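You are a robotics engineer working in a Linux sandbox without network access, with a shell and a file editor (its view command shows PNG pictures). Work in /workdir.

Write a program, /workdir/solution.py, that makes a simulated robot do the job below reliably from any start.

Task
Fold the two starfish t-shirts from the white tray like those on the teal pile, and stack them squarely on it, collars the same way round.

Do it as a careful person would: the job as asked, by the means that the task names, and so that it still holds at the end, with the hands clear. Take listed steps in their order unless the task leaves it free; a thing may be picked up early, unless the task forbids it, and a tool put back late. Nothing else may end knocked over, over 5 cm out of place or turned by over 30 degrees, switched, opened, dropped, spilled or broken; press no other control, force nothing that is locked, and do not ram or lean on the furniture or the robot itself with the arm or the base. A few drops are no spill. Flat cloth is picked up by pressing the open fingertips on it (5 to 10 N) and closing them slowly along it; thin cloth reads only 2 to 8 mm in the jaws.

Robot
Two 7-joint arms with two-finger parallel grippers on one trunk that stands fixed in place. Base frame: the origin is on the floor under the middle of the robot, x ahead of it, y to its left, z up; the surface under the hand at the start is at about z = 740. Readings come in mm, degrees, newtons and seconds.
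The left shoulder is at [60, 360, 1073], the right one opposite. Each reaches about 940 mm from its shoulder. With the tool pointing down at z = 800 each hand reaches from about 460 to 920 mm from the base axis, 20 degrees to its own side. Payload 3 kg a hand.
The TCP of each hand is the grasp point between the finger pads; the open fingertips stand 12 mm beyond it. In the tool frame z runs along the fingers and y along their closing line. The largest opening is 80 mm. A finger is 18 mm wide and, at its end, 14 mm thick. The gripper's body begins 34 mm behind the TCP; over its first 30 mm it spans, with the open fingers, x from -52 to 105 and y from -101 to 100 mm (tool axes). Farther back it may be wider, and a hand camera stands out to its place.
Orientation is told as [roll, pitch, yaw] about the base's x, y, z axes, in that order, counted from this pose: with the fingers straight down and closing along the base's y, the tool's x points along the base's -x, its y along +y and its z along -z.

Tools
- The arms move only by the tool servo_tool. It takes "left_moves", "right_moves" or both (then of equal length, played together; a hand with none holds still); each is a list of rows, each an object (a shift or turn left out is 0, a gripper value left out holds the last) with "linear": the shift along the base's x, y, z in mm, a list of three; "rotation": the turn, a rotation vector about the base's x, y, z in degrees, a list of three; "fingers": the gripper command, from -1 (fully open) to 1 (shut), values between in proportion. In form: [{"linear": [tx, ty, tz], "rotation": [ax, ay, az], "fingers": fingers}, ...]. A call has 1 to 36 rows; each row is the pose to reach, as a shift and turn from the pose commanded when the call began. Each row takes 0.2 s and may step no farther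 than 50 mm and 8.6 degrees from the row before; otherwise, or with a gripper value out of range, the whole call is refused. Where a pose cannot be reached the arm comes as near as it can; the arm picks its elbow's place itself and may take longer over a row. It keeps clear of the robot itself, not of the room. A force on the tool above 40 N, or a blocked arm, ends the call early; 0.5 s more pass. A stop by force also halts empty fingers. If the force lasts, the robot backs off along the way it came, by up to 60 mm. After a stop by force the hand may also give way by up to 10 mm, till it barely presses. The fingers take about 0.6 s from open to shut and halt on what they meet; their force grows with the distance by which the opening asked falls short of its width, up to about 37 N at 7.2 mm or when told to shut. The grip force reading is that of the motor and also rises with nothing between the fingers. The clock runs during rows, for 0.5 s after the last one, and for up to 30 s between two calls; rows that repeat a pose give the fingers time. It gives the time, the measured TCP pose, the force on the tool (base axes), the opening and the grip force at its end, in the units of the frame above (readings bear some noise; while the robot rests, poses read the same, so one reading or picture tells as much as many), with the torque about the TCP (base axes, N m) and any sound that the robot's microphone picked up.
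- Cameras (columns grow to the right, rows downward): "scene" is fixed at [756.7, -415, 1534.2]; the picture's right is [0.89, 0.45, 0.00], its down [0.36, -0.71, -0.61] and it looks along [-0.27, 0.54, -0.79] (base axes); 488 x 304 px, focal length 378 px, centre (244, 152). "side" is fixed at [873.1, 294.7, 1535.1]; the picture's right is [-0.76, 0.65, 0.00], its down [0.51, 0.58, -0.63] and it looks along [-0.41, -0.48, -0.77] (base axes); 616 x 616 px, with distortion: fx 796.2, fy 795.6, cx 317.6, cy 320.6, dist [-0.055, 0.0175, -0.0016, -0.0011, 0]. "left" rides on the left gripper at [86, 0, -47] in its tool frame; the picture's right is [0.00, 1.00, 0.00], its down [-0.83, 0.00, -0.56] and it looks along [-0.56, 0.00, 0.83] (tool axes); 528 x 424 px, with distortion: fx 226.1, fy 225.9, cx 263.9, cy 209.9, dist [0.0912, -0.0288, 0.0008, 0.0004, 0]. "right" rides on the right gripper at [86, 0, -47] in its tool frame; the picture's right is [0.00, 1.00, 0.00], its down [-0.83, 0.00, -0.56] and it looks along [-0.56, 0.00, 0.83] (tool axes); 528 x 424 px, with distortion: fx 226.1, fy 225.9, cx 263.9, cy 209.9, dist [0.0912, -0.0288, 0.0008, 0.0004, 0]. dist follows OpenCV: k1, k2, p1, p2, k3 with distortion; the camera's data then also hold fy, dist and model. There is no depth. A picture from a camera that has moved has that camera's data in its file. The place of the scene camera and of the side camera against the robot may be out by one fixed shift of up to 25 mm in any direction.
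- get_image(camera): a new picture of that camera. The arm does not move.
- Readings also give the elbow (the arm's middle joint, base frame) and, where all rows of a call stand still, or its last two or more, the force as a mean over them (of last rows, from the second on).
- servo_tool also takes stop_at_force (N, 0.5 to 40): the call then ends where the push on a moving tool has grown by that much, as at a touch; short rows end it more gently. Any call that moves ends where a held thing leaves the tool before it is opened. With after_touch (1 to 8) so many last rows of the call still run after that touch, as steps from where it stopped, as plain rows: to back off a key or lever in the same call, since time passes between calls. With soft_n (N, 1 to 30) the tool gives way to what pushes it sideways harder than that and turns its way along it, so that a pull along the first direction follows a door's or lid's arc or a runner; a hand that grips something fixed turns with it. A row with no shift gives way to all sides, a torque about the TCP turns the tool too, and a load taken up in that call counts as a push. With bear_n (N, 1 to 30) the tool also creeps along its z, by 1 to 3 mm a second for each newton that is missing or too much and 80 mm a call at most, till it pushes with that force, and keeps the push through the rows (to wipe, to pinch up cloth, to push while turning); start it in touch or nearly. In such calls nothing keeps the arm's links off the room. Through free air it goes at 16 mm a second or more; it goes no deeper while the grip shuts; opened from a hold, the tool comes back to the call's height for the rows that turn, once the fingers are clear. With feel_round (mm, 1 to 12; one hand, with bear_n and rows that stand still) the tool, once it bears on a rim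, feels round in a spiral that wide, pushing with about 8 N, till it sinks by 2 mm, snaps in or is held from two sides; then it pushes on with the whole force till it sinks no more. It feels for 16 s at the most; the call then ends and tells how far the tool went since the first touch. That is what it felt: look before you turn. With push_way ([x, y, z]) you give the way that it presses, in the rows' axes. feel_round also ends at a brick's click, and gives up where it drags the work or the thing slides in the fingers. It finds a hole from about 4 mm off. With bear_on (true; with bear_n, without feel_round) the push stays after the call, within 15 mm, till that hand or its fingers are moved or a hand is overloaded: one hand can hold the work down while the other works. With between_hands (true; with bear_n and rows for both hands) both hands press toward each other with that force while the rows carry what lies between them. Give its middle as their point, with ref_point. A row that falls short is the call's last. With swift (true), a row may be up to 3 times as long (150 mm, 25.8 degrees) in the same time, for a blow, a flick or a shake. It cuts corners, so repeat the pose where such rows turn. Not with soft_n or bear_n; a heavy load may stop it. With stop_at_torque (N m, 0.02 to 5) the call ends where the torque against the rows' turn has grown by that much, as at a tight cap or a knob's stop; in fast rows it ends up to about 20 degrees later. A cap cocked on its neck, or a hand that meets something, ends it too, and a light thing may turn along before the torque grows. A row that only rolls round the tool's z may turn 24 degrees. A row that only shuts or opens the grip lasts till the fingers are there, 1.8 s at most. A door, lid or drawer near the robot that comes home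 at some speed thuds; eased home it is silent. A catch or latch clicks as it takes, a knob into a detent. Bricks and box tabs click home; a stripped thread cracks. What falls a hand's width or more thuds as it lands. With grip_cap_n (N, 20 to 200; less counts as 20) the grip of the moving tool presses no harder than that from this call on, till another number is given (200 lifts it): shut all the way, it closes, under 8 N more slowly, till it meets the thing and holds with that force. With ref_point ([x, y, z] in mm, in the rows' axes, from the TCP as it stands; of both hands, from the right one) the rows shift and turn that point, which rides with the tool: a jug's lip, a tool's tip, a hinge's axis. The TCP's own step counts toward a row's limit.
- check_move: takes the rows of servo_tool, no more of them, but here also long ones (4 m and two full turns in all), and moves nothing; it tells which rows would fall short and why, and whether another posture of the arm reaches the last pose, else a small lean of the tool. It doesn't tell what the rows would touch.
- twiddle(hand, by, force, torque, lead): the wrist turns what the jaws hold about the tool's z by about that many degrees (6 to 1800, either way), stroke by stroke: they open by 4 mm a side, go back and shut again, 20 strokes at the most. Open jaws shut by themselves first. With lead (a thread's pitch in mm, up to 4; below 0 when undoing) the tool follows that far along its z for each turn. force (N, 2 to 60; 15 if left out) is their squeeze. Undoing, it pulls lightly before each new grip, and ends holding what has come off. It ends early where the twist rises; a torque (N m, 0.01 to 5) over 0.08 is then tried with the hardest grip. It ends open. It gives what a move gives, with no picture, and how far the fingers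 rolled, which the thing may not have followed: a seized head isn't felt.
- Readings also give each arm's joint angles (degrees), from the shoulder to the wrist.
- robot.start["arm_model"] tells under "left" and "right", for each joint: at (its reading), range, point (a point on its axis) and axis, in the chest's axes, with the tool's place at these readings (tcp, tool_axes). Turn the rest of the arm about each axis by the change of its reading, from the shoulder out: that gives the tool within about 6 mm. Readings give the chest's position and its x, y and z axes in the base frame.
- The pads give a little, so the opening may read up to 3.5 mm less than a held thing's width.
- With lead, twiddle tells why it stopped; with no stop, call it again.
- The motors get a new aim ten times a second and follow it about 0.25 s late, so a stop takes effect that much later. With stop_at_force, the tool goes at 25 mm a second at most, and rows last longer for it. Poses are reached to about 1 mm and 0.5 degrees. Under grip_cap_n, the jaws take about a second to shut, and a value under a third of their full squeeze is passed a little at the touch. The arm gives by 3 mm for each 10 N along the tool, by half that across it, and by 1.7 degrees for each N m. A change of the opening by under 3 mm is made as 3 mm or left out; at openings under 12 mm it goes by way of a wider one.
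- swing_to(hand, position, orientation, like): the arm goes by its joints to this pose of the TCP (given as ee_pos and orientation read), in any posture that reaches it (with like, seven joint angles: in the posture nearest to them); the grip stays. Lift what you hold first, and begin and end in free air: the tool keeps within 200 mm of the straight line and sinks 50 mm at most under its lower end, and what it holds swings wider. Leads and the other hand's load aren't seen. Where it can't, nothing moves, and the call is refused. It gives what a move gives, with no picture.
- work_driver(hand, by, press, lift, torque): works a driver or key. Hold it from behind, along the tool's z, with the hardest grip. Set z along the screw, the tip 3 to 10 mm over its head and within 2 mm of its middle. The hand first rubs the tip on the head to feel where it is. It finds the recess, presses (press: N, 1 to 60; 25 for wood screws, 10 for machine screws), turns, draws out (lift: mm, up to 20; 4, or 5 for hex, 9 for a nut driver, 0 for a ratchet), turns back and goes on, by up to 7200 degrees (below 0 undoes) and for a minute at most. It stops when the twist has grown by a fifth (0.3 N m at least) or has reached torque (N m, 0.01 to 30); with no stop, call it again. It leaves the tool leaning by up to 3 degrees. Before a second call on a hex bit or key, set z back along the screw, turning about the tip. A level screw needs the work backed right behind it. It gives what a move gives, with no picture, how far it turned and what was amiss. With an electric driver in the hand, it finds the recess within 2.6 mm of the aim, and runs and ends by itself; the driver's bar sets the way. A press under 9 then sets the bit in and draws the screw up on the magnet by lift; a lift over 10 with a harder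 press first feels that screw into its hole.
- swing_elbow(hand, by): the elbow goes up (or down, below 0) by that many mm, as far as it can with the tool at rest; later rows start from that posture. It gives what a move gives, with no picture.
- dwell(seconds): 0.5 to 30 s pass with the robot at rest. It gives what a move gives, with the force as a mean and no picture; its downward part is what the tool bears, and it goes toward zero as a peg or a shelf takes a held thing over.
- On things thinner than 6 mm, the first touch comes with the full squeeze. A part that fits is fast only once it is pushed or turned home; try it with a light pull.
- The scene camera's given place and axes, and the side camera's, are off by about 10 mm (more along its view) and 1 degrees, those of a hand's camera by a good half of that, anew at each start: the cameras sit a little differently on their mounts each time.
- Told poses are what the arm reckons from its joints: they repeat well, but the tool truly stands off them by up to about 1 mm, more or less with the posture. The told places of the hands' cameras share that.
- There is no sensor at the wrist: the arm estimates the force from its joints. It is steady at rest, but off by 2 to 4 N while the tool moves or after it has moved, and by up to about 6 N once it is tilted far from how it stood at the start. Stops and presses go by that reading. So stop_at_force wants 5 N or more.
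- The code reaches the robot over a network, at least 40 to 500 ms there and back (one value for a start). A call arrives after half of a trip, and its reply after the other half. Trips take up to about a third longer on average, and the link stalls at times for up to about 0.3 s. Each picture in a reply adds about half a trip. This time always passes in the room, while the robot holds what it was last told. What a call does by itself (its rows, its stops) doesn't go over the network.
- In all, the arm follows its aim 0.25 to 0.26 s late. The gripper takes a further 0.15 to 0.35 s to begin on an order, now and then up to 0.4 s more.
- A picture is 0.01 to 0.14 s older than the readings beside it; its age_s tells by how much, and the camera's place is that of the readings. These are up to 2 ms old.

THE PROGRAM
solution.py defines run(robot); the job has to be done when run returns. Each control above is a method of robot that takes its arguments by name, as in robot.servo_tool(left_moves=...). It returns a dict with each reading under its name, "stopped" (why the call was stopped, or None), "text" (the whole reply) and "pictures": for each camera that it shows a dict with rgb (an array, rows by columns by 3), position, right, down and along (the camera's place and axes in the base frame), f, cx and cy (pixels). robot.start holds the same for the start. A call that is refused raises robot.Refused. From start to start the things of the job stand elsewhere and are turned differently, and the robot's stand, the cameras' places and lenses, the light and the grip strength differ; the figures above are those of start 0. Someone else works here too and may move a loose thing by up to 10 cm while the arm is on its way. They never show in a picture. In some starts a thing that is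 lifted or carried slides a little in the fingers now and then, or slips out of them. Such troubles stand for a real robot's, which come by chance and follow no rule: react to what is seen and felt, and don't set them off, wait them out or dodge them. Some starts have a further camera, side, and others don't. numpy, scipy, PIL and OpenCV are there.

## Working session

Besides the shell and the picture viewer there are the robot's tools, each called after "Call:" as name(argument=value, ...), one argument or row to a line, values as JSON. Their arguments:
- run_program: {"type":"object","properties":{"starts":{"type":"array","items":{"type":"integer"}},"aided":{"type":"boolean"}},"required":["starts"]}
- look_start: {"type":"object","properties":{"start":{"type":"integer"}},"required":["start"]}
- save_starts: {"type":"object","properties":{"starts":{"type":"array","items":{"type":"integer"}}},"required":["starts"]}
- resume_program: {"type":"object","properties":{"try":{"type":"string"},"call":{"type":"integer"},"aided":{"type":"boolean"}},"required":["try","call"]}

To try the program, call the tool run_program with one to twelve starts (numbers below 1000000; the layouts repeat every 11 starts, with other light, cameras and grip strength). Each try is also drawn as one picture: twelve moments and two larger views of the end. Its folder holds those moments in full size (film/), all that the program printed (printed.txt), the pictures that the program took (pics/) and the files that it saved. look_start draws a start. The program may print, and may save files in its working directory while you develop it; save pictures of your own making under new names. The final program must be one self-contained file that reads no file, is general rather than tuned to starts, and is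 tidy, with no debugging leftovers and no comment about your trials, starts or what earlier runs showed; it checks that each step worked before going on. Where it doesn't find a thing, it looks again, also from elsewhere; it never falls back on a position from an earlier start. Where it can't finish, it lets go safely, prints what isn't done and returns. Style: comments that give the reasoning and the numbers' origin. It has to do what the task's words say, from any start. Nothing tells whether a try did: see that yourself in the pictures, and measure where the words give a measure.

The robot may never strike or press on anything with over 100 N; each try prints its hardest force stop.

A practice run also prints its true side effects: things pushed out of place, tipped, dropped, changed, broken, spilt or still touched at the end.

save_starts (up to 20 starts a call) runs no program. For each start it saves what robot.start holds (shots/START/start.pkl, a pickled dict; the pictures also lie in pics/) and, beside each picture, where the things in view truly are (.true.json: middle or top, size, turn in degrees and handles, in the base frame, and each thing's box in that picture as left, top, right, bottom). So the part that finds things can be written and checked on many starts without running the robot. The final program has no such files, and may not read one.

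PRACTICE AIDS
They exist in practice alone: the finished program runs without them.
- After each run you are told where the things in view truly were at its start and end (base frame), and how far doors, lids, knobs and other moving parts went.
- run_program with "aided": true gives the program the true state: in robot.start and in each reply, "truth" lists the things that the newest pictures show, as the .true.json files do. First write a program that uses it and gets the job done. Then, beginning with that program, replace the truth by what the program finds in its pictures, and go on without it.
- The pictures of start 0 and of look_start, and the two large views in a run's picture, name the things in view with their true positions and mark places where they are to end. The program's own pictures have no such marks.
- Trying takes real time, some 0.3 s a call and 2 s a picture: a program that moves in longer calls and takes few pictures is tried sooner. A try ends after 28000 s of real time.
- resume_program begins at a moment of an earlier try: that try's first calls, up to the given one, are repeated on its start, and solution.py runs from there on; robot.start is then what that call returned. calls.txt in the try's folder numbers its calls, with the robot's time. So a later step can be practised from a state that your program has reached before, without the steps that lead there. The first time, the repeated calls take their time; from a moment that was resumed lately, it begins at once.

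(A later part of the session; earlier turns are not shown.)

```bash
cd /workdir; wc -l src/*.py dev/*.py; cat src/p0.py src/p1.py
```

```text
    65 src/p0.py
   186 src/p1.py
   140 src/p2.py
   233 src/p3.py
   521 src/p4.py
    43 dev/base.py
    19 dev/dbg.py
    91 dev/exp1.py
    20 dev/exp10.py
    28 dev/exp11.py
    57 dev/exp2.py
    91 dev/exp3.py
    91 dev/exp4.py
    19 dev/exp5.py
    25 dev/exp6.py
    25 dev/exp7.py
    22 dev/exp8.py
    30 dev/exp9.py
    20 dev/fit1.py
    24 dev/kin.py
   126 dev/lib1.py
    44 dev/lib2.py
    59 dev/mock.py
    16 dev/mont.py
   119 dev/trace.py
    28 dev/vis.py
     7 dev/w1.py
    26 dev/w2.py
    48 dev/w3.py
    27 dev/w4.py
    11 dev/w5.py
    18 dev/w6.py
  2279 total
"""Fold the two starfish T-shirts and stack them on the teal pile.

Plan: the tray stands where both arms reach, so it is slid aside and put back last.
Each shirt is shaken out, laid face down by its shoulders, folded at both sides and
then collar over hem. Only the right arm reaches the pile, and a packet that hangs
from one pinch creases, so the packet is drawn over the table and up onto the pile.

Lengths are in mm and angles in degrees, in the base frame.
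"""
import cv2
import numpy as np
from scipy import ndimage
from scipy.interpolate import CubicHermiteSpline
from scipy.optimize import minimize
from scipy.spatial.distance import cdist
from scipy.spatial.transform import Rotation

TABLE = 740.0
HANDS = ("left", "right")


class Setback(Exception):
    """A step didn't work; looking again and redoing it may help."""


class Stuck(Exception):
    """Redoing the step won't help."""


def unit(v):
    v = np.asarray(v, float)
    return v / max(np.linalg.norm(v), 1e-9)


def way(angle):
    """The level unit vector with this heading."""
    return np.array([np.cos(np.radians(angle)), np.sin(np.radians(angle))])


def heading(v):
    return float(np.degrees(np.arctan2(v[1], v[0])))


def wrap(angle, period=360.0):
    return (angle + period / 2) % period - period / 2


def distance(a, b):
    return float(np.linalg.norm(np.asarray(a, float) - b))


class Frame:
    """A frame on the table: coordinates are (across, to the left; along, the heading)."""

    def __init__(self, origin, angle, scale=1.0):
        self.origin, self.angle, self.scale = np.array(origin, float), wrap(angle), scale
        self.left, self.along = way(angle + 90), way(angle)

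    def world(self, points):
        return self.origin + self.scale * np.asarray(points, float) @ np.array([self.left, self.along])

    def local(self, points):
        return (np.asarray(points, float) - self.origin) @ np.array([self.left, self.along]).T / self.scale


# ---------------------------------------------------------------- seeing

CELL = 2.0  # mm per cell of a top view: about one pixel of a hand camera 450 mm up
CORNER, EXTENT = np.array([200.0, -1400.0]), np.array([840.0, 1900.0])  # both tables
TRAY_SIZE, TRAY_RIM = np.array([185.0, 356.0]), TABLE + 45  # between the middles of its walls


def project(picture, points):
    """Pixels of base-frame points (OpenCV's lens model); far outside if not in view."""
    x, y, depth = np.moveaxis((points - picture["position"]) @ picture["axes"].T, -1, 0)
    x, y = x / np.maximum(depth, 1e-3), y / np.maximum(depth, 1e-3)
    k1, k2, p1, p2, k3 = picture.get("dist", np.zeros(5))
    r2 = np.minimum(x * x + y * y, 2.6)  # beyond the picture's corners the polynomial turns back
    gain = 1 + k1 * r2 + k2 * r2 ** 2 + k3 * r2 ** 3
    u = x * gain + 2 * p1 * x * y + p2 * (r2 + 2 * x * x)
    v = y * gain + p1 * (r2 + 2 * y * y) + 2 * p2 * x * y
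    pixels = [picture["f"] * u + picture["cx"], picture.get("fy", picture["f"]) * v + picture["cy"]]
    return np.clip(np.stack(pixels, -1), -1e4, 1e4).astype(np.float32)


def disc(radius):
    size = 2 * round(radius / CELL) + 1
    return cv2.getStructuringElement(cv2.MORPH_ELLIPSE, (size, size))


class TopView:
    """A picture redrawn as a map of the level plane at one height, with the table as white."""

    def __init__(self, picture, height):
        x, y = np.meshgrid(*[np.arange(c, c + e, CELL) for c, e in zip(CORNER, EXTENT)], indexing="ij")
        self.y = y
        pixels = project(picture, np.stack([x, y, np.full_like(x, height)], -1))
        rows, columns = picture["rgb"].shape[:2]
        self.seen = ((pixels > 2) & (pixels < [columns - 3, rows - 3])).all(-1)
        # The offset keeps the colour ratios of dark, grainy pixels near grey.
        rgb = cv2.remap(picture["rgb"], pixels, None, cv2.INTER_LINEAR).astype(np.float32) + 4
        grey = self.seen & (rgb.max(-1) < 1.25 * rgb.min(-1)) & (rgb.min(-1) > 50)
        self.rgb = rgb / (np.median(rgb[grey], axis=0) if grey.any() else 128.0)

    def mask(self, colour):
        """Each threshold lies about midway between the thing's ratio and its nearest rival's."""
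        r, g, b = np.moveaxis(self.rgb, -1, 0)
        return self.seen & {
            "blue": (b > 1.45 * r) & (b > 1.2 * g) & (b > 0.2),
            "orange": (r > 1.6 * g) & (r > 2 * b) & (r > 0.3),
            "teal": (g > 1.4 * r) & (g > 0.92 * b) & (g > 0.2),
            "wood": (r > 1.25 * b) & (r < 1.45 * g) & (r > 0.6),
        }[colour]

    def patch(self, colour, y_max, convex=False):
        """The largest patch of this colour to the right of y_max, or None.

        A folded shirt is taken as convex, since its print reaches to its very edge.
        """
        dyed = self.mask(colour) & (self.y < y_max)
        whole = cv2.morphologyEx(ndimage.median_filter(dyed.astype(np.uint8), 3), cv2.MORPH_CLOSE, disc(6))
        labels, count = ndimage.label(ndimage.binary_fill_holes(whole))
        sizes = np.bincount(labels.ravel(), minlength=2)[1:]
        if sizes.max() * CELL ** 2 < 4000:  # a fifth of a crumpled shirt
            return None
        mask = (labels == 1 + sizes.argmax()).astype(np.uint8)
        if convex:
            cv2.fillConvexPoly(mask, cv2.convexHull(cv2.findNonZero(mask)), 1)
        inner, mask = cv2.erode(mask, disc(12 if convex else 4)) > 0, mask > 0
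        # Unlike table that shows through a hole, the white and yellow print is bright in green.
        printed = inner & ~dyed & (self.rgb[..., 1] > 1.4 * np.median(self.rgb[..., 1][mask]))
        return Patch(mask, printed, cut_off=(ndimage.binary_dilation(mask, iterations=2) & ~self.seen).any())

    def table_edge(self):
        """The y at which the grey table ends and the wooden one begins, or None."""
        band = slice(*((np.array([400, 750]) - CORNER[0]) / CELL).astype(int))
        wooden = np.flatnonzero(self.mask("wood")[band].mean(0) > 0.5)
        return self.y[0, wooden[0]] - 15 if len(wooden) > 10 else None  # a 15 mm gap parts them

    def tray(self, y_max):
        """The tray's frame or None, from its rim: a thin bright line in a view of the rim's height."""
        light = np.log(self.rgb.min(-1))
        ridge = np.clip(cv2.GaussianBlur(light, (0, 0), 0.8) - cv2.GaussianBlur(light, (0, 0), 3), 0, 0.1)
        cloth = cv2.dilate((self.mask("blue") | self.mask("orange")).astype(np.uint8), disc(8)) > 0
        ridge *= ndimage.binary_erosion(self.seen, iterations=8) & (self.y < y_max) & ~cloth & ~self.mask("wood")
        corners = np.array([(1, 1), (-1, 1), (-1, -1), (1, -1), (1, 1)]) * TRAY_SIZE / 2
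        rim = np.array([np.linspace(a, b, 60)[5:-5] for a, b in zip(corners, corners[1:])])
        coarse = cv2.resize(cv2.dilate(ridge, disc(2)), None, fx=0.5, fy=0.5, interpolation=cv2.INTER_AREA)
        guesses = []
        for angle in range(-90, 90, 2):
            stencil = np.zeros((111, 111), np.float32)
            i, j = np.rint(Frame((0, 0), angle).world(rim) / (2 * CELL) + 55).astype(int).reshape(-1, 2).T
            np.add.at(stencil, (i, j), 1)
            score = cv2.filter2D(coarse, -1, stencil, borderType=cv2.BORDER_CONSTANT)
            cell = np.array(np.unravel_index(score.argmax(), score.shape))
            guesses.append((score.max(), *(CORNER + (2 * cell + 0.5) * CELL), angle))
        smooth = cv2.GaussianBlur(ridge, (0, 0), 1)

        def sides(x):
            cells = (Frame(x[:2], x[2], x[3] / 100).world(rim) - CORNER) / CELL
            return ndimage.map_coordinates(smooth, np.moveaxis(cells, -1, 0), order=1).mean(-1)

        x, y, angle = max(guesses)[1:]
        fits = [climb(lambda x: sides(x).sum(), (*Frame((x, y), angle).world((0, along)), angle, percent), (3, 3, 1, 1))
                for along in (-7, 0, 7) for percent in (98, 102)]
        best = max(fits, key=lambda x: sides(x).sum())
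        if np.sort(sides(best))[1] < 0.02:  # any long edge scores on one side; only the tray does on three
            return None
        return Frame(best[:2], wrap(best[2] + 45, 180) - 45, best[3] / 100)  # it is only ever turned to the right


def climb(score, start, steps):
    """The nearest maximum of a score."""
    start = np.array(start, float)
    simplex = np.vstack([start, start + np.diag(steps)])
    options = dict(initial_simplex=simplex, xatol=0.3, fatol=1e-3, maxfev=300)
    return minimize(lambda x: -score(x), start, method="Nelder-Mead", options=options).x


class Patch:
    """A garment's silhouette on the table."""

    def __init__(self, mask, printed, cut_off):
        self.cut_off = cut_off
        self.points = CORNER + CELL * np.argwhere(mask)
        self.print_points = CORNER + CELL * np.argwhere(printed)
        self.middle = self.points.mean(0)
        self.area = len(self.points) * CELL ** 2
        inside, outside = (cv2.distanceTransform(m.astype(np.uint8), cv2.DIST_L2, 5) for m in (mask, ~mask))
        self._depth = CELL * np.where(mask, inside - 0.5, 0.5 - outside)

    def depth(self, points):
        """How far inside the outline points lie; negative outside."""
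        cells = (np.asarray(points, float) - CORNER) / CELL
        flat = ndimage.map_coordinates(self._depth, cells.reshape(-1, 2).T, order=1, mode="nearest")
        return flat.reshape(cells.shape[:-1])

    def inset(self, point, depth):
        """The point that lies so deep inside and nearest to the given one."""
        deep = self.points[np.abs(self.depth(self.points) - depth) < CELL]
        if len(deep) == 0:
            return self.middle
        return deep[np.linalg.norm(deep - point, axis=1).argmin()]

    def tip(self, direction, around=None):
        """A pinch at the end that sticks out farthest this way: its place and its way inward."""
        points = self.points
        if around is not None:
            points = points[np.linalg.norm(points - self.inset(around, 10), axis=1) < 50]
        reach = points @ direction
        end = points[reach > reach.max() - 5].mean(0)
        near = self.points[np.linalg.norm(self.points - end, axis=1) < 50]
        inward = unit(near.mean(0) - end)
        return self.inset(end + 18 * inward, 13), inward

    def sides(self, frame, places):
        """The right and the left side, across this frame, at each of these places along it."""
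        x, y = frame.local(self.points).T
        bands = [x[np.abs(y - place) < 5] for place in places]
        return np.array([(band.min(), band.max()) if len(band) else (0, 0) for band in bands])

    def ends(self, frame, places):
        """The near and the far end, along this frame, at each of these places across it."""
        return -self.sides(Frame(frame.origin, frame.angle + 90), places)[:, ::-1]

    def midline(self, frame, places):
        """The frame, moved to the line midway between the two sides: they need not be parallel."""
        slope, offset = np.polyfit(places, self.sides(frame, places).mean(1), 1)
        return Frame(frame.world((offset, 0)), frame.angle + np.degrees(np.arctan(slope)))


class Packet:
    """A folded shirt, print up. Its frame is at its middle and heads toward the collar."""

    def __init__(self, patch):
        # The starfish lies toward the folded edge, which tells the collar's end of the box.
        self.printed = len(patch.print_points) * CELL ** 2 > 1000
        toward_collar = heading(patch.middle - patch.print_points.mean(0)) if self.printed else 0.0
        box_angle = cv2.minAreaRect(patch.points.astype(np.float32))[2]
        frame = Frame(patch.middle, toward_collar + wrap(box_angle - toward_collar, 90))
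        cuts = np.linspace(*np.percentile(frame.local(patch.points)[:, 1], [12, 75]), 9)
        frame = patch.midline(frame, cuts)
        x, y = frame.local(patch.points).T
        fold = np.median(patch.ends(frame, np.linspace(-0.3, 0.3, 7) * np.ptp(x))[:, 0])
        collar = np.percentile(y, 99.7)
        self.frame = Frame(frame.world((0, (fold + collar) / 2)), frame.angle)
        self.width, self.length = np.median(np.ptp(patch.sides(frame, cuts), axis=1)) + CELL, collar - fold + CELL
        self.fill = patch.area / (self.width * self.length)
        self.overhang = np.abs(x).max() - self.width / 2
```

```bash
cd /workdir; cat src/p3.py
```

```text
# ---------------------------------------------------------------- the arms

SHOULDER = {"left": np.array([60.0, 360.0, 1073.0]), "right": np.array([60.0, -360.0, 1073.0])}
STRAIGHT_DOWN = Rotation.from_matrix(np.diag([-1.0, 1.0, -1.0]))
CAMERA = np.array([86.0, 0.0, -47.0])  # in the tool frame
HEEL = [(-52, -100, -34), (-52, 100, -34)]  # the corners of the gripper's body on the side without the camera
BRISK, SWIFT = 45, 110  # mm a row; the limits are 50, and 150 for swift rows
HOVER = TABLE + 95


def pose(point, z, yaw, tilt=(0, 0)):
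    """A hand's pose as one vector. The tilt points where the fingertips lean; its length is the angle."""
    return np.array([*point, z, yaw, *tilt], float)


def at_height(stance, z):
    """A stance is a dict with the pose of one hand or of both."""
    return {hand: pose(p[:2], z, p[3], p[4:]) for hand, p in stance.items()}


def abreast(left, right, z, line, splay=0):
    """Both hands on a line that heads from the right one to the left one.

    The jaws close across the line, the cameras face outward, and the bodies lean apart by splay.
    """
    return {"left": pose(left, z, line - 180, -splay * way(line)), "right": pose(right, z, line, splay * way(line))}


def spanning(middle, span, z, line=90, splay=0):
    return abreast(middle + span / 2 * way(line), middle - span / 2 * way(line), z, line, splay)


def line_of(left, right):
    return 90 + wrap(heading(left - right) - 90)


def leaning(tilt):
    return Rotation.from_rotvec([tilt[1], -tilt[0], 0], degrees=True)


def attitude(p):
    return leaning(p[4:]) * Rotation.from_euler("z", p[3], degrees=True) * STRAIGHT_DOWN


def fingertips(gap):
    """Their corners, in the tool frame."""
    return [(x, y, 12) for x in (-9, 9) for y in (-gap / 2 - 14, gap / 2 + 14)]


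def depth_of(corners, hand, p):
    """How far below the TCP the lowest of these corners of the hand is."""
    return -attitude(within_reach(hand, p)).apply(corners)[:, 2].min()


def camera_over(spot, height, yaw):
    """The pose that holds the right hand's camera over a spot, looking down but for 12 degrees."""
    shoulder = SHOULDER["right"][:2]
    spot = shoulder + min(distance(spot, shoulder), 660) * unit(spot - shoulder)  # the arm's reach up there
    p = pose(spot, TABLE + height, yaw, -22 * way(yaw))
    p[:3] -= attitude(p).apply(CAMERA)
    return p


def bearing(hand, point):
    return heading(point[:2] - SHOULDER[hand][:2])


def in_roll_range(hand, point, yaw, period=360):
    """The like yaw nearest to the middle of the last joint's range, so that no move winds it up."""
    middle = bearing(hand, point) + (-45 if hand == "left" else 45)
    return middle + wrap(yaw - middle, period)


def flange_and_wrist(hand, position, tilt):
    """From the arm's model: the last joint is 207 mm behind the TCP, the wrist 88 mm beside it."""
    angle = np.radians(np.linalg.norm(tilt))
    fingers = np.array([*np.sin(angle) * unit(tilt), -np.cos(angle)])
    flange = position - 207 * fingers
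    outward = flange - SHOULDER[hand]
    return flange, flange - 88 * unit(outward - (outward @ fingers) * fingers)


def within_reach(hand, p):
    """The pose, leaned just enough to bring the wrist 240 to 702 mm from the shoulder."""
    def span(tilt):
        return distance(flange_and_wrist(hand, p[:3], tilt)[1], SHOULDER[hand])

    tilt, step = p[4:], way(bearing(hand, p)) * (1 if span(p[4:]) > 400 else -1)
    for _ in range(70):
        if 240 <= span(tilt) <= 702:
            break
        tilt = tilt + step
    return pose(p[:2], p[2], p[3], tilt)


def balls(hand, p):
    """Centres and radii of balls that cover an arm with its elbow up (links of 327 and 393 mm)."""
    shoulder = SHOULDER[hand]
    flange, wrist = flange_and_wrist(hand, p[:3], p[4:])
    span, ahead = min(distance(wrist, shoulder), 719), unit(wrist - shoulder)
    foot = (327 ** 2 - 393 ** 2 + span ** 2) / (2 * span)
    elbow = shoulder + foot * ahead + np.sqrt(max(327 ** 2 - foot ** 2, 0)) * unit((0, 0, 1) - ahead[2] * ahead)
    axle = 45 * unit(np.cross(flange - p[:3], flange - wrist))
    tool = p[:3] + attitude(p).apply([(0, 0, -120), (0, -70, -65), (0, 70, -65), (-20, 0, -70), (82, 0, -55)])
    links = [(shoulder, elbow, 85), (elbow, wrist, 75), (wrist - axle, wrist + axle, 70), (flange, tool[0], 55),
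             (tool[1], tool[2], 35), (tool[3], tool[4], 32), (p[:3], tool[0], 22)]
    return np.vstack([np.linspace(a, b, 9) for a, b, _ in links]), np.repeat([r for _, _, r in links], 9)


def clearance(rows):
    """The least distance between the two arms over these rows."""
    arms = [(balls("left", row["left"]), balls("right", row["right"])) for row in rows]
    return min((cdist(a, b) - a_radii[:, None] - b_radii).min() for (a, a_radii), (b, b_radii) in arms)


class Arms:
    """Moves the hands through stances and checks that they got there."""

    def __init__(self, robot):
        self.robot = robot
        self.shut = set()
        self.read(robot.start)

    def read(self, reply):
        self.reply, self.stance = reply, {}
        for hand in HANDS:
            position = np.array(reply[hand + "_ee_pos"], float)
            turn = Rotation.from_euler("xyz", reply[hand + "_orientation"], degrees=True)
            fingers = turn.apply((0, 0, -1))
            tilt = np.degrees(np.arccos(np.clip(-fingers[2], -1, 1))) * unit(fingers[:2])
            yaw = heading((leaning(tilt).inv() * turn).apply((1, 0, 0)))
            self.stance[hand] = pose(position[:2], position[2], in_roll_range(hand, position, yaw), tilt)

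    def holds(self, hand):
        return hand in self.shut and self.reply[hand + "_finger_gap"] > 0.7  # empty jaws read 0, cloth 2 or more

    def plan(self, stances, step):
        """Rows for both hands, from where they are through the stances."""
        turn = max(8, step / 5.5)
        now, rows = self.stance, []
        for stance in stances:
            goal = {**now, **stance}
            count = int(max(distance(now[h][:3], goal[h][:3]) for h in HANDS) / step) + 1
            while True:
                leg = [{h: within_reach(h, now[h] + t * (goal[h] - now[h])) for h in HANDS}
                       for t in np.linspace(0, 1, count + 1)]
                steepest = max((attitude(b[h]) * attitude(a[h]).inv()).magnitude()
                               for a, b in zip(leg, leg[1:]) for h in HANDS)
                if np.degrees(steepest) < turn or count > 60:
                    break
                count = max(count + 1, int(count * np.degrees(steepest) / turn))
            rows, now = rows + leg[1:], goal
        return rows

    def moves(self, rows, hands):
        """Rows in servo_tool's form."""
        def move(here, there):
            turn = attitude(there) * attitude(here).inv()
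            return {"linear": (there - here)[:3].tolist(), "rotation": turn.as_rotvec(degrees=True).tolist()}

        return {h + "_moves": [move(self.stance[h], row[h]) for row in rows] for h in hands}

    def call(self, moves, **options):
        """One servo call. True if it ended at the force that it was to stop at."""
        try:
            self.read(self.robot.servo_tool(**moves, **options))
        except self.robot.Refused as refusal:
            raise Setback(f"a move was refused: {refusal}")
        stopped = self.reply["stopped"]
        if stopped and not ("stop_at_force" in options and "as much as was asked" in stopped):
            raise Setback(stopped)
        for hand in self.shut:
            if not self.holds(hand):
                raise Setback(f"the {hand} hand is empty")
        return bool(stopped)

    def move(self, *stances, step=BRISK, gaps=None, **options):
        """Go through the stances. Gaps, by hand, are set on the way."""
        hands = [h for h in HANDS if any(h in stance for stance in stances)]
        rows = self.plan(stances, step)
        if step > BRISK:
            options["swift"] = True
        for first in range(0, len(rows), 36):
            part = rows[first:first + 36]
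            moves = self.moves(part, hands)
            for hand, gap in (gaps or {}).items():
                moves[hand + "_moves"][0]["fingers"] = 1 - gap / 40
            if self.call(moves, **options):
                return
            if max(distance(self.stance[h][:3], part[-1][h][:3]) for h in hands) > 20:
                raise Setback("a hand fell short of its aim")

    def route(self, goal, aside):
        """Stances to the goal that keep the arms apart: together if they can, else in turn."""
        singly = [{hand: p} for hand, p in goal.items()]
        routes = [[goal], singly, singly[::-1]]
        routes += [[{h: aside[h] for h in hands}] + route for hands in (["right"], ["left"], HANDS) for route in routes]
        # Where they stand close at either end, no route can do better than that.
        wanted = min(60, clearance([self.stance, self.plan([goal], SWIFT)[-1]]) - 3)
        found = []
        for route in routes:
            found.append(clearance(self.plan(route, BRISK)))
            if found[-1] > wanted:
                break
        return routes[int(np.argmax(found))]

    def can(self, stances):
        """Whether both the model of the arms and the robot itself allow this path."""
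        rows = self.plan(stances, SWIFT)[:36]
        if clearance(rows) < 0:
            return False
        try:
            return "every row is in reach" in self.robot.check_move(**self.moves(rows, HANDS))["text"]
        except self.robot.Refused:
            return False

    def grip(self, hands, still_rows=0, **options):
        """Shut the jaws in place, and tell whether all have a firm hold: both panels read 2 mm or more.

        Rows that stand still first give bear_n the time to press.
        """
        self.call({h + "_moves": [{}] * still_rows + [{"fingers": 1}] for h in hands}, **options)
        self.shut |= {h for h in hands if self.reply[h + "_finger_gap"] > 1.6}
        return self.shut >= set(hands)

    def release(self, hands, gap):
        self.shut -= set(hands)
        self.call({h + "_moves": [{"fingers": 1 - gap / 40}] for h in hands})

    def shifted(self, hands, shift):
        return {h: self.stance[h] + (*shift, 0, 0, 0) for h in hands}
```

```bash
cd /workdir; cat src/p4.py
```

```text
# ---------------------------------------------------------------- the job

WORK_X = 510.0  # a shirt centred here has hem and collar within both arms' reach
HALF_BODY, HALF_WIDTH = 143.0, 87.0  # of an open shirt and of a folded one: those on the pile are 180 wide
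LOOK_HEIGHT = 480.0  # from here a hand camera sees a whole open shirt past its fingers
HEAP_AREA = 30000.0  # a crumpled shirt covers 20000 mm2, an open one 123000
TRAILER = 130.0  # a packet drawn by its folded edge turns about a point this far behind the pinch
PILE_AT_HAND = Frame((450, -372), 0)  # the left hand reaches over all of it here
PILE_ASIDE = Frame((450, -670), 0)  # clear of an open shirt and of the hand at its sleeve
TURNING_POINT = np.array([560.0, -140.0])  # leaves a packet beside the pile at hand, and on the grey table


def require(condition, trouble):
    if not condition:
        raise Setback(trouble)


class Lay:
    """A shirt is lifted by two points till it hangs free, pulled straight, and trailed onto the table.

    It hangs so deep and is to lie about the middle. The hands stand on the line, and end at
    the far side (toward 1) or at the near side (-1).
    """

    def __init__(self, middle, depth, toward, line=90, strokes=((0, 25),)):
        self.depth, self.top, self.line, self.strokes = depth, TABLE + depth + 22, line, strokes
        self.course = toward * way(line - 90)
        self.start, self.end = middle - (depth / 2 + 70) * self.course, middle + (depth / 2 - 5) * self.course

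    def rise(self, left, right, splay=0):
        """High up, the arms cross unless the hands stand side by side, so they turn while still low."""
        middle, line = (left + right) / 2, line_of(left, right)
        return [spanning(middle[:2] + t ** 1.5 * (self.start - middle[:2]), distance(left, right),
                         middle[2] + t * (self.top - middle[2]), line + min(t / 0.55, 1) * (self.line - line),
                         splay * min(2 - 2 * t, 1))
                for t in (0, 0.1, 0.25, 0.4, 0.55, 0.75, 1)]

    def descent(self, span):
        """Along faster than down, so that the low edge always trails and can't tuck under."""
        return [spanning(self.end + beyond * self.course, span - 15, TABLE + z, self.line) for beyond, z in self.strokes]


class Job:
    def __init__(self, robot):
        self.robot, self.arms, self.matcher = robot, Arms(robot), Matcher()
        self.camera_shift = np.zeros(3)
        self.edge, self.work = 150.0, np.array([WORK_X, -120.0])  # until the table has been seen
        self.tray_home = self.pile_home = self.pile = self.pile_in_top = None
        self.cloth = None  # the patch last seen
        self.spots, self.folded, self.stacked = {}, set(), []
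        self.shakes = 0

    # ---- getting about and looking

    @property
    def aside(self):
        """Where each hand waits, out of the other's way."""
        return {"left": pose((410, self.work[1] + 330), 975, -45), "right": pose((520, self.work[1] - 340), 1020, 60)}

    def travel(self, goal, gap=None):
        """Through free air; a hand that has no goal goes aside."""
        route = self.arms.route({**self.aside, **goal}, self.aside)
        self.arms.move(*route, step=SWIFT, gaps=dict.fromkeys(goal, gap))

    def picture(self):
        picture = dict(self.robot.get_image(camera="right")["pictures"]["right"])
        picture["axes"] = np.array([picture[name] for name in ("right", "down", "along")], float)
        picture["position"] = np.array(picture["position"], float) - self.camera_shift @ picture["axes"]
        return picture

    def look(self, spot, height=LOOK_HEIGHT, yaw=0):
        self.travel({"right": camera_over(np.array(spot), height, yaw)}, gap=80)
        return self.picture()

    def search(self, what, spot, detect, height=LOOK_HEIGHT):
        """Look for a thing where it should be, then all over the table."""
        for place in [spot] + [(x, y) for x in (480, 700) for y in (-150, -500, -850)]:
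            found = detect(self.look(place, height))
            if found is not None:
                return found
            height = LOOK_HEIGHT
        raise Stuck(f"the {what} can't be found")

    def find(self, colour, spot, plane, height=LOOK_HEIGHT, convex=False):
        """A garment's patch, seen whole and from above."""
        def detect(picture):
            return TopView(picture, plane).patch(colour, self.edge + 150, convex)  # the blue gift tray lies beyond

        patch = self.search(f"{colour} shirt", spot, detect, height)
        if patch.cut_off or distance(patch.middle, spot) > height / 3:
            patch = self.search(f"{colour} shirt", patch.middle, detect, height)
        self.cloth, self.spots[colour] = patch, patch.middle
        return patch

    def find_packet(self, colour, spot, plane):
        return Packet(self.find(colour, spot, plane, plane - TABLE + 310, convex=True))

    def tray_in(self, picture):
        return TopView(picture, TRAY_RIM).tray(self.edge + 100)

    def find_work_place(self):
        self.edge = self.search("table's edge", self.work, lambda picture: TopView(picture, TABLE).table_edge())
        # An open shirt is 460 wide. Where that is too far right for the left arm, it laps onto the wooden table.
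        y = min(self.edge - 245, -120)
        self.work = np.array([WORK_X, y if y > -225 else self.edge - 165])

    def survey(self):
        """Correct the camera's given place by two views of the tray, and choose the place to work."""
        self.find_work_place()
        spot = self.search("tray", self.work - (50, 0), self.tray_in).origin
        pictures = [self.look(spot, yaw=yaw) for yaw in (150, 0)]
        total = np.zeros(3)
        for _ in range(2):
            trays = [self.tray_in(picture) for picture in pictures]
            require(all(trays), "the tray isn't seen from both sides")
            # The error across the view turns with the hand and the tray doesn't; that along it shows in the size.
            turned = (pictures[0]["axes"] - pictures[1]["axes"])[:2, :2].T
            too_near = (pictures[0]["position"][2] - TRAY_RIM) * (2 / (trays[0].scale + trays[1].scale) - 1)
            shift = np.array([*np.linalg.solve(turned, trays[0].origin - trays[1].origin), too_near])
            total += shift
            for picture in pictures:
                picture["position"] -= shift @ picture["axes"]
        require(np.linalg.norm(total[:2]) < 22 and abs(trays[0].angle - trays[1].angle) < 2, "the tray moved between two views")
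        self.camera_shift += total
        self.find_work_place()

    # ---- handling

    def let_go(self):
        """Set down whatever is held, open both hands, and lift them above everything on the table."""
        arms = self.arms
        held = [p for h, p in arms.stance.items() if arms.holds(h) and p[2] > HOVER + 40]
        arms.shut.clear()
        # A hanging shirt is brought down toward the middle of the table, away from its edge.
        steps = [lambda: arms.move(at_height(arms.shifted(HANDS, (WORK_X - held[0][0], 0, 0)), HOVER))] * bool(held) + [
            lambda: arms.release(HANDS, 40),
            lambda: arms.move({h: pose(p[:2], max(p[2], TABLE + 170), p[3], p[4:]) for h, p in arms.stance.items()})]
        for step in steps:
            try:
                step()
            except Setback as trouble:
                print("While letting go:", trouble)

    def persist(self, tries, step, *arguments):
        """Do a step, and do it again after a setback."""
        for _ in range(tries):
            try:
                return step(*arguments)
            except Setback as trouble:
                print("Setback:", trouble)
                self.let_go()
        raise Stuck(f"{tries} tries to {step.__name__.replace('_', ' ')} failed")

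    def pinch(self, stance, gap=30, thickness=8, ground=TABLE):
        """From above the stance: press the open fingertips on the cloth, and shut them.

        A hand that gets no hold tries again, farther in, wider and harder.
        """
        for extra, force in ((0, 7), (6, 9), (11, 10)):
            low = {}
            for hand, p in at_height(stance, ground + 12).items():
                point = p[:2] + extra * unit(self.cloth.middle - p[:2])
                low[hand] = pose(point, ground + thickness + depth_of(fingertips(gap + extra), hand, p), p[3], p[4:])
            self.arms.move(low, gaps=dict.fromkeys(stance, gap + extra))
            if self.arms.grip(stance, still_rows=4 if thickness < 10 else 6, bear_n=force):
                return
            stance = {hand: p for hand, p in stance.items() if hand not in self.arms.shut}
            self.arms.move(self.arms.shifted(stance, (0, 0, 20)))
            self.arms.release(stance, gap)
        raise Setback("the fingers get no hold on the cloth")

    def pinch_for(self, paths, gap=30, thickness=8, ground=TABLE):
        """Pinch where the first two-handed path that the arms can follow begins. Gives the rest of it, or None."""
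        for path in paths:
            above = at_height(path[0], HOVER + ground - TABLE)
            if self.arms.can(self.arms.route(above, self.aside) + path):
                self.travel(above, gap)
                self.pinch(above, gap, thickness, ground)
                return path[1:]
        return None

    def put_down(self, hands, gap, *shifts):
        self.arms.release(hands, gap)
        self.arms.move(*[self.arms.shifted(hands, shift) for shift in shifts])

    # ---- the tray

    def slide_tray(self, away):
        """Slide the tray by its right wall to the far side of the table, or back to where it stood."""
        def hand(frame):
            return {"right": pose(frame.world((2 - TRAY_SIZE[0] / 2, 95)), TRAY_RIM - 13, frame.angle)}

        parked = Frame((885, self.edge - 470), -90)
        tray = self.search("tray", self.work - (50, 0) if away else parked.origin, self.tray_in)
        home = self.tray_home or tray
        # The lane leads round the shirt that lies beside the tray, and keeps off the pile.
        lane = [home, Frame((home.origin[0], self.edge - 450), home.angle), Frame((660, self.edge - 500), -45), parked]
        lane = lane if away else lane[::-1]
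        passed = np.argmin([distance(frame.origin, tray.origin) for frame in lane[:-1]])
        self.travel(at_height(hand(tray), TABLE + 160), gap=44)
        self.arms.move(hand(tray))
        require(self.arms.grip(["right"]), "the tray's wall isn't between the fingers")
        self.tray_home = home
        self.arms.move(*[hand(frame) for frame in lane[passed + 1:]])
        self.put_down(["right"], 40, (0, 0, 130))
        tray, goal = self.search("tray", lane[-1].origin, self.tray_in), lane[-1]
        require(distance(tray.origin, goal.origin) < 28 and abs(tray.angle - goal.angle) < 10, "the tray isn't where it was slid")

    # ---- opening a shirt out

    def draw_out(self, colour, spot):
        """Lift a heap by a thin grab at its top, and lay it down as a rope with its low end to the left."""
        patch = self.find(colour, spot, TABLE + 50)
        spot = patch.inset(patch.middle + 25 * way(140 * self.shakes), patch.depth(patch.points).max() - 10)
        # Far out the hand leans, which would bring a camera on its near side down to the tray's rim.
        yaw = bearing("right", spot) + 180 * (distance(spot, SHOULDER["right"][:2]) > 760)
        above = {"right": pose(spot, TABLE + 170, yaw)}
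        self.travel(above, gap=40)
        for z in (85, 62, 40) if patch.area < HEAP_AREA else ():  # a heap stands about 100 mm high
            self.arms.move(at_height(above, TABLE + z))
            if self.arms.grip(["right"]):
                break
            self.arms.release(["right"], 40)
        else:
            self.pinch(above, thickness=14)
        path = [pose(spot + 0.25 * (self.work - spot), TABLE + 330, 0.7 * yaw)]
        path += [pose(self.work + (0, y), TABLE + z, 45) for y, z in ((130, 490), (100, 340), (-50, 160), (-230, 55))]
        self.arms.move(*[{"right": p} for p in path])
        self.put_down(["right"], 50, (0, -40, 110))

    def shake_out(self, colour, patch):
        """Hang the shirt by one corner: its lowest point is then another corner, for the other hand."""
        def above(hand, tip, inward):  # the jaws close along the way inward
            return {hand: pose(tip, HOVER, in_roll_range(hand, tip, heading(inward) - 90, 180))}

        self.shakes += 1  # each shake takes hold somewhere else
        tips = [patch.tip(way(angle)) for angle in range(0, 360, 30)]
        tips = [tip for tip in tips if distance(tip[0], SHOULDER["left"][:2]) < 790 and tip[0][0] > 300]
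        if patch.area < HEAP_AREA or not tips:
            self.draw_out(colour, patch.middle)
            tip = self.find(colour, self.work, TABLE + 8).tip(way(90))
        else:
            tip = max(tips, key=lambda tip: distance(tip[0], patch.middle) + 30 * way(140 * self.shakes) @ tip[1])
        stance = above("left", *tip)
        self.travel(stance, gap=30)
        self.pinch(stance, thickness=12)
        # The longest hang, from a hem corner to the far sleeve, is 480 mm. Its end is trailed onto the table.
        spot = self.work - (0, 60)
        path = [pose(spot + (0, y), TABLE + z, -90) for y, z in ((0, 530), (25, 400), (260, 250))]
        self.arms.move(at_height(stance, TABLE + 140), *[{"left": p} for p in path])
        self.arms.move({"right": camera_over(spot - (0, 80), 400, 60)}, step=SWIFT, gaps={"right": 80})
        self.cloth = tail = TopView(self.picture(), TABLE + 8).patch(colour, spot[1] + 260)
        require(tail is not None, "the hanging shirt's end isn't seen")
        stance = above("right", *tail.tip(way(-90)))
        require(clearance(self.arms.plan([stance], BRISK)) > 20, "the shirt hangs too short for the other hand")
        self.arms.move(stance, step=SWIFT, gaps={"right": 30})
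        self.pinch(stance, thickness=12)
        lay = Lay(self.work + (10, 30), 295, 1)
        self.arms.move(*lay.rise(*(self.arms.stance[h][:3] for h in HANDS))[2:])
        self.stretch_and_lay(lay, 430)  # the distance of the farthest two pinches

    def stretch_and_lay(self, lay, longest):
        def span():
            return distance(self.arms.stance["left"][:3], self.arms.stance["right"][:3])

        self.arms.move(spanning(lay.start, max(longest, span()), lay.top, lay.line), step=4, stop_at_force=5)
        self.arms.move(*lay.descent(span()))
        self.put_down(HANDS, 30, (0, 0, 80))

    def ways_to_hang(self, lie, hem_first):
        """Pairs of corners for the left and right hand, best first, each with its lay.

        Hung by its shoulders, each in the proper hand, a shirt comes to lie face down with the collar
        away. By its hem it does so too: that frees a tucked collar, but tucks the sleeves in. Hung by
        one side, it is laid aslant, turned toward where the proper hands can take it next.
        """
        proper = -1 if lie.print_up() else 1
        by_shoulders, by_hem = Lay(self.work - (15, 0), 335, 1), Lay(self.work - (10, 0), 367, -1)
        ends = [[(("shoulder", side), ("shoulder", -side), by_shoulders), (("hem", side), ("hem", -side), by_hem)]
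                for side in (proper, -proper)]
        sides = [(*[(top, side), ("hem", side)][::order], Lay(self.work + (10, 20), depth, 1, 90 + 20 * side * proper))
                 for order in (1, -1) for top, depth in (("sleeve", 395), ("shoulder", 355)) for side in (1, -1)]

        def exposure(hang):
            return min(lie.exposure(*corner) for corner in hang[:2])

        return sorted(filter(exposure, ends[0][::-1 if hem_first else 1] + sides + ends[1]), key=exposure, reverse=True)

    def hang_and_lay(self, lie, hangs):
        """Lay the shirt out anew by the first pair of corners that can be taken. False if none can."""
        for *corners, lay in hangs:
            left, right = (np.array([*lie.pinch_point(*corner), TABLE + 15]) for corner in corners)
            # Beyond these the arms would cross, the hands would lean too far, or they would meet.
            reaches = [distance(point[:2], SHOULDER[h][:2]) for h, point in zip(HANDS, (left, right))]
            if not (-15 < line_of(left, right) < 205 and 270 < min(reaches) and max(reaches) < 830 and distance(left, right) > 150):
                continue
            path = self.pinch_for(lay.rise(left, right, splay) for splay in (0, 8, 14))
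            if path:
                self.arms.move(*path)
                self.stretch_and_lay(lay, distance(*(landmark(*corner) for corner in corners)) + 50)
                return True
        return False

    def in_place(self, lie):
        """Whether the shirt lies face down, collar away, where both hands can fold it."""
        return (not lie.print_up() and abs(lie.frame.angle) < 10
                and distance(lie.frame.world(CENTRE), self.work + (30, 0)) < 45)

    def spread(self, colour, spot):
        """Open the shirt out until it is ready to fold, and tell how it lies."""
        lays = in_place = 0
        for _ in range(14):
            patch, spot = self.find(colour, spot, TABLE + 5), self.work
            lie = self.matcher.match(patch)
            flat = Lie(patch, lie.frame, Fold()).refined()
            if self.in_place(flat) and flat.is_flat():
                return flat
            in_place += self.in_place(flat)
            # A loose fit misplaces the corners. Then, or where laying gets nowhere, shake it out afresh.
            if lie.overlap > 0.86 and lays < 8 and self.hang_and_lay(lie, self.ways_to_hang(lie, in_place % 3 == 2)):
                lays += 1
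            else:
                self.shake_out(colour, patch)
                lays = in_place = 0
        raise Setback(f"the {colour} shirt doesn't lie flat")

    # ---- folding

    def fold_over(self, starts, ends, stances, arch, end_height, gap=30, thickness=8):
        """Pinch two points and carry them over to their ends along flattened half circles.

        The hands are held as in the first of the stances in which the arms can do that.
        """
        starts, ends = np.array(starts), np.array(ends)
        radii = np.linalg.norm(ends - starts, axis=1) / 2

        def on_arc(stance, angle):
            t = (1 - np.cos(angle)) / 2
            heights = TABLE + 16 + t * (end_height - 16) + arch * radii * np.sin(angle)
            return {h: pose(point, z, stance[h][3], stance[h][4:])
                    for h, point, z in zip(HANDS, starts + t * (ends - starts), heights)}

        angles = np.linspace(0, np.pi, 9 if radii.max() < 140 else 13)
        path = self.pinch_for(([on_arc(stance, angle) for angle in angles] for stance in stances), gap, thickness)
        require(path, "the hands can't reach this fold")
        self.arms.move(*path)
        # Leaving toward the free edge smooths the flap down, where leaving straight up may lift it.
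        onward = 15 * unit((ends - starts).sum(0))
        self.put_down(HANDS, gap, (*onward, 20), (*onward, 85))

    def fold_side(self, frame, patch, side):
        """Turn one side over onto the back, by its hem corner and its sleeve's tip."""
        hem = patch.ends(frame, [125 * side])[0, 0]
        corner = np.array([(side * patch.sides(frame, [hem + 18])).max() - 13, hem + 16])
        sleeve = frame.local(patch.tip(side * frame.left + 0.3 * frame.along)[0]) * (side, 1)
        # Each is mirrored in the crease, but short by the cloth that the bend and the pinch take up.
        ends = [(2 * HALF_WIDTH - point[0] + slack, point[1]) for point, slack in ((corner, 4), (sleeve, 24))]
        starts, ends = (frame.world(np.array(points) * (side, 1)) for points in ((corner, sleeve), ends))
        # Both cameras face the robot: rolling the right wrist round would swing its elbow against the left arm.
        stances = [{h: pose((0, 0), 0, frame.angle, lean * splay * frame.along) for h, lean in zip(HANDS, (1, -1))}
                   for splay in (6, 0, 11)]
        self.fold_over(starts, ends, stances, arch=0.75, end_height=26)

    def fold_in_half(self, frame, patch):
        """Bring the shoulders over to the hem, which turns the print up."""
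        top = frame.local(patch.points)[:, 1].max()
        hem = np.median(patch.ends(frame, (-50, 0, 50))[:, 0])
        middles = patch.sides(frame, (top - 55, hem + 25)).mean(1)
        starts, ends = [], []
        for across in (64, -64):  # the hands' bodies allow no less
            along = patch.ends(frame, [middles[0] + across])[0, 1] - 16
            starts.append(frame.world((middles[0] + across, along)))
            # The thick fold takes up cloth; the collar is to end just over the hem.
            ends.append(frame.world((middles[1] + across, hem + top - along + 17)))
        stances = [spanning(frame.origin, 0, 0, frame.angle + 90, splay) for splay in (14, 17, 20)]
        self.fold_over(starts, ends, stances, arch=0.6, end_height=36, gap=38, thickness=14)

    def body_frame(self, frame, patch, half_widths):
        """The shirt's axis from the hem up, given how far right and left of it its sides should be.

        Each fold draws the whole shirt along a little, so this is found anew, and checked.
        """
        frame = Frame(frame.world((0, np.median(patch.ends(frame, (-50, 0, 50))[:, 0]))), frame.angle)
        frame = patch.midline(frame, np.linspace(30, 190, 9))
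        frame = Frame(frame.world(((half_widths[0] - half_widths[1]) / 2, 0)), frame.angle)
        errors = patch.sides(frame, np.linspace(25, 325, 16)) * (-1, 1) - half_widths
        errors[9:, np.array(half_widths) > HALF_WIDTH] = 0  # there an open side has its sleeve
        require(np.abs(errors).max() < 19 and frame.local(patch.points)[:, 1].max() > 355, "a side isn't folded straight")
        return frame

    def fold(self, colour, spot):
        lie = self.spread(colour, spot)
        patch = lie.patch
        frame = self.body_frame(Frame(lie.frame.origin, lie.frame.angle), patch, (HALF_BODY, HALF_BODY))
        for side, half_widths in ((1, (HALF_BODY, HALF_WIDTH)), (-1, (HALF_WIDTH, HALF_WIDTH))):
            self.fold_side(frame, patch, side)
            patch = self.find(colour, self.work, TABLE + 7)
            frame = self.body_frame(frame, patch, half_widths)
        self.fold_in_half(frame, patch)

    def is_neat(self, packet):
        """The task allows 25 mm in size and 15 mm sticking out; some of that is kept for the camera."""
        return (packet.printed and packet.fill > 0.915 and packet.overhang < 13
                and abs(packet.width - 180) < 20 and abs(packet.length - 196) < 20)

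    # ---- stacking

    def pile_top(self):
        return TABLE + 40 + 22 * len(self.stacked)

    def find_pile(self):
        """The teal shirts' frame. Once they are covered, it goes with the shirt that lies on them."""
        spot = self.pile.origin if self.pile else (450, self.edge - 900)
        if self.stacked:
            top = self.find_packet(self.stacked[-1], spot, self.pile_top() - 5).frame
            self.pile = Frame(top.world(self.pile_in_top.origin), top.angle + self.pile_in_top.angle)
        else:
            top = self.find_packet("teal", spot, self.pile_top() - 5)
            require(top.printed, "the pile's collar can't be told")
            self.pile = top.frame
        self.pile_home = self.pile_home or self.pile
        return self.pile

    def slide_pile(self, goal):
        """Push the pile by its side to this frame. Two fingertips set wide apart steer it along a gentle curve."""
        def hand(frame, short=0):
            # Shirts on the pile stand higher than the fingers are long, so then the hand leans away, camera up.
            push = side * frame.left
            lean, yaw, under_heel = (45, heading(-push), TABLE) if self.stacked else (0, heading(push), self.pile_top())
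            point = frame.origin - (90 + 9 + lean / 8 + short) * push
            p = pose(point, TABLE + 18, in_roll_range("right", point, yaw), lean * push)
            p[2] = 3 + max(TABLE + depth_of(fingertips(80), "right", p), under_heel + depth_of(HEEL, "right", p))
            return {"right": p}

        pile = self.find_pile()
        side, length = np.sign(goal.origin[1] - pile.origin[1]), distance(goal.origin, pile.origin)
        if length < 30:
            return
        curve = CubicHermiteSpline((0, side * length)[::int(side)], *(
            [getattr(frame, name) for frame in (pile, goal)][::int(side)] for name in ("origin", "left")))
        lane = [Frame(curve(s), heading(curve(s, 1)) - 90) for s in np.linspace(0, side * length, 13)]
        self.travel(at_height(hand(pile, 18), TABLE + 190), gap=80)
        self.arms.move(hand(pile, 18))
        self.pile = goal
        self.arms.move(*[hand(frame) for frame in lane], step=25)
        self.arms.move(hand(goal, 25), at_height(hand(goal, 25), TABLE + 190))
        pile = self.find_pile()
        require(distance(pile.origin, goal.origin) < 25 and abs(wrap(pile.angle - goal.angle)) < 10, "the pile isn't where it was pushed")

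    def turn_round(self, packet):
        """Pinch the folded edge and draw the packet like a trailer: ahead, then round till the collar points away."""
        def hitch(axle, course, z=TABLE + 24):
            # The fingertips lean back toward the packet, so that its edge leaves them flat.
            return {"right": pose(axle + TRAILER * way(course), z, course + 90, -12 * way(course))}

        course = wrap(packet.frame.angle + 180)
        # The inner finger lands 34 mm inside the edge and the outer one beside it, so all layers are taken.
        axle = packet.frame.world((0, 10 + TRAILER - packet.length / 2))
        self.travel(hitch(axle, course, HOVER + 20), gap=44)
        self.pinch(hitch(axle, course), gap=44, thickness=16)
        ahead = heading(TURNING_POINT - axle)
        # The last 20 degrees are beyond the wrist, and are left to the two-handed carry.
        self.arms.move(hitch(axle, course), hitch(axle, ahead),
                       *[hitch(TURNING_POINT, angle) for angle in np.linspace(ahead, -160, 13)], step=30)
        self.put_down(["right"], 45, (*30 * way(-160), 60), (*30 * way(-160), 120))

    def lay_on_pile(self, packet):
        """Hang the packet by the corners of its folded edge, and trail it onto the pile from the collar end."""
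        def path(splay):
            fold, top = 10 - packet.length / 2, self.pile_top()
            places = ((packet.frame, fold, TABLE + 16), (packet.frame, fold + 20, TABLE + 90), (packet.frame, fold + 120, top + 205),
                      (self.pile, 112, top + 205), (self.pile, -84, top + 25))
            return [spanning(frame.world((0, along)), 132, z, frame.angle + 90, splay) for frame, along, z in places]

        carry = self.pinch_for(map(path, (14, 17, 20)), gap=44, thickness=16)
        require(carry, "the hands can't carry the shirt to the pile")
        self.arms.move(*carry[:-1], step=35)  # the pause after this lets it stop swinging
        self.arms.move(carry[-1], step=30)
        self.put_down(HANDS, 40, (*-20 * self.pile.along, 30), (*-20 * self.pile.along, 100))

    def neat_packet(self, colour, spot, plane=TABLE + 16):
        packet = self.find_packet(colour, spot, plane)
        if not self.is_neat(packet):
            self.folded.discard(colour)
            raise Setback(f"the {colour} shirt isn't folded neatly")
        return packet

    def fold_and_stack(self, colour):
        if colour not in self.folded:
            if self.pile and self.pile.origin[1] > PILE_ASIDE.origin[1] + 50:
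                self.slide_pile(PILE_ASIDE)
            self.fold(colour, self.spots.get(colour, self.work + (300, -80)))
            self.folded.add(colour)
            self.spots[colour] = self.work - (75, 0)
        packet = self.neat_packet(colour, self.spots[colour])
        if abs(packet.frame.angle) > 45:
            self.turn_round(packet)
            packet = self.neat_packet(colour, TURNING_POINT - (40, 15))
        self.slide_pile(PILE_AT_HAND)
        self.lay_on_pile(self.neat_packet(colour, packet.frame.origin))
        packet = self.find_packet(colour, self.pile.origin, self.pile_top() + 17)
        self.pile_in_top = Frame(packet.frame.local(self.pile.origin), self.pile.angle - packet.frame.angle)
        self.stacked.append(colour)

    def do(self):
        self.persist(3, self.survey)
        self.persist(3, self.slide_tray, True)
        for colour in ("blue", "orange"):  # the one on the table first: it is in the way of the other
            self.persist(5, self.fold_and_stack, colour)
        self.persist(3, self.slide_pile, self.pile_home)
        self.persist(3, self.slide_tray, False)
        self.travel({})


def run(robot):
    job = Job(robot)
    try:
        job.do()
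    except (Setback, Stuck) as trouble:
        job.let_go()
        print("Not done:", trouble)
```

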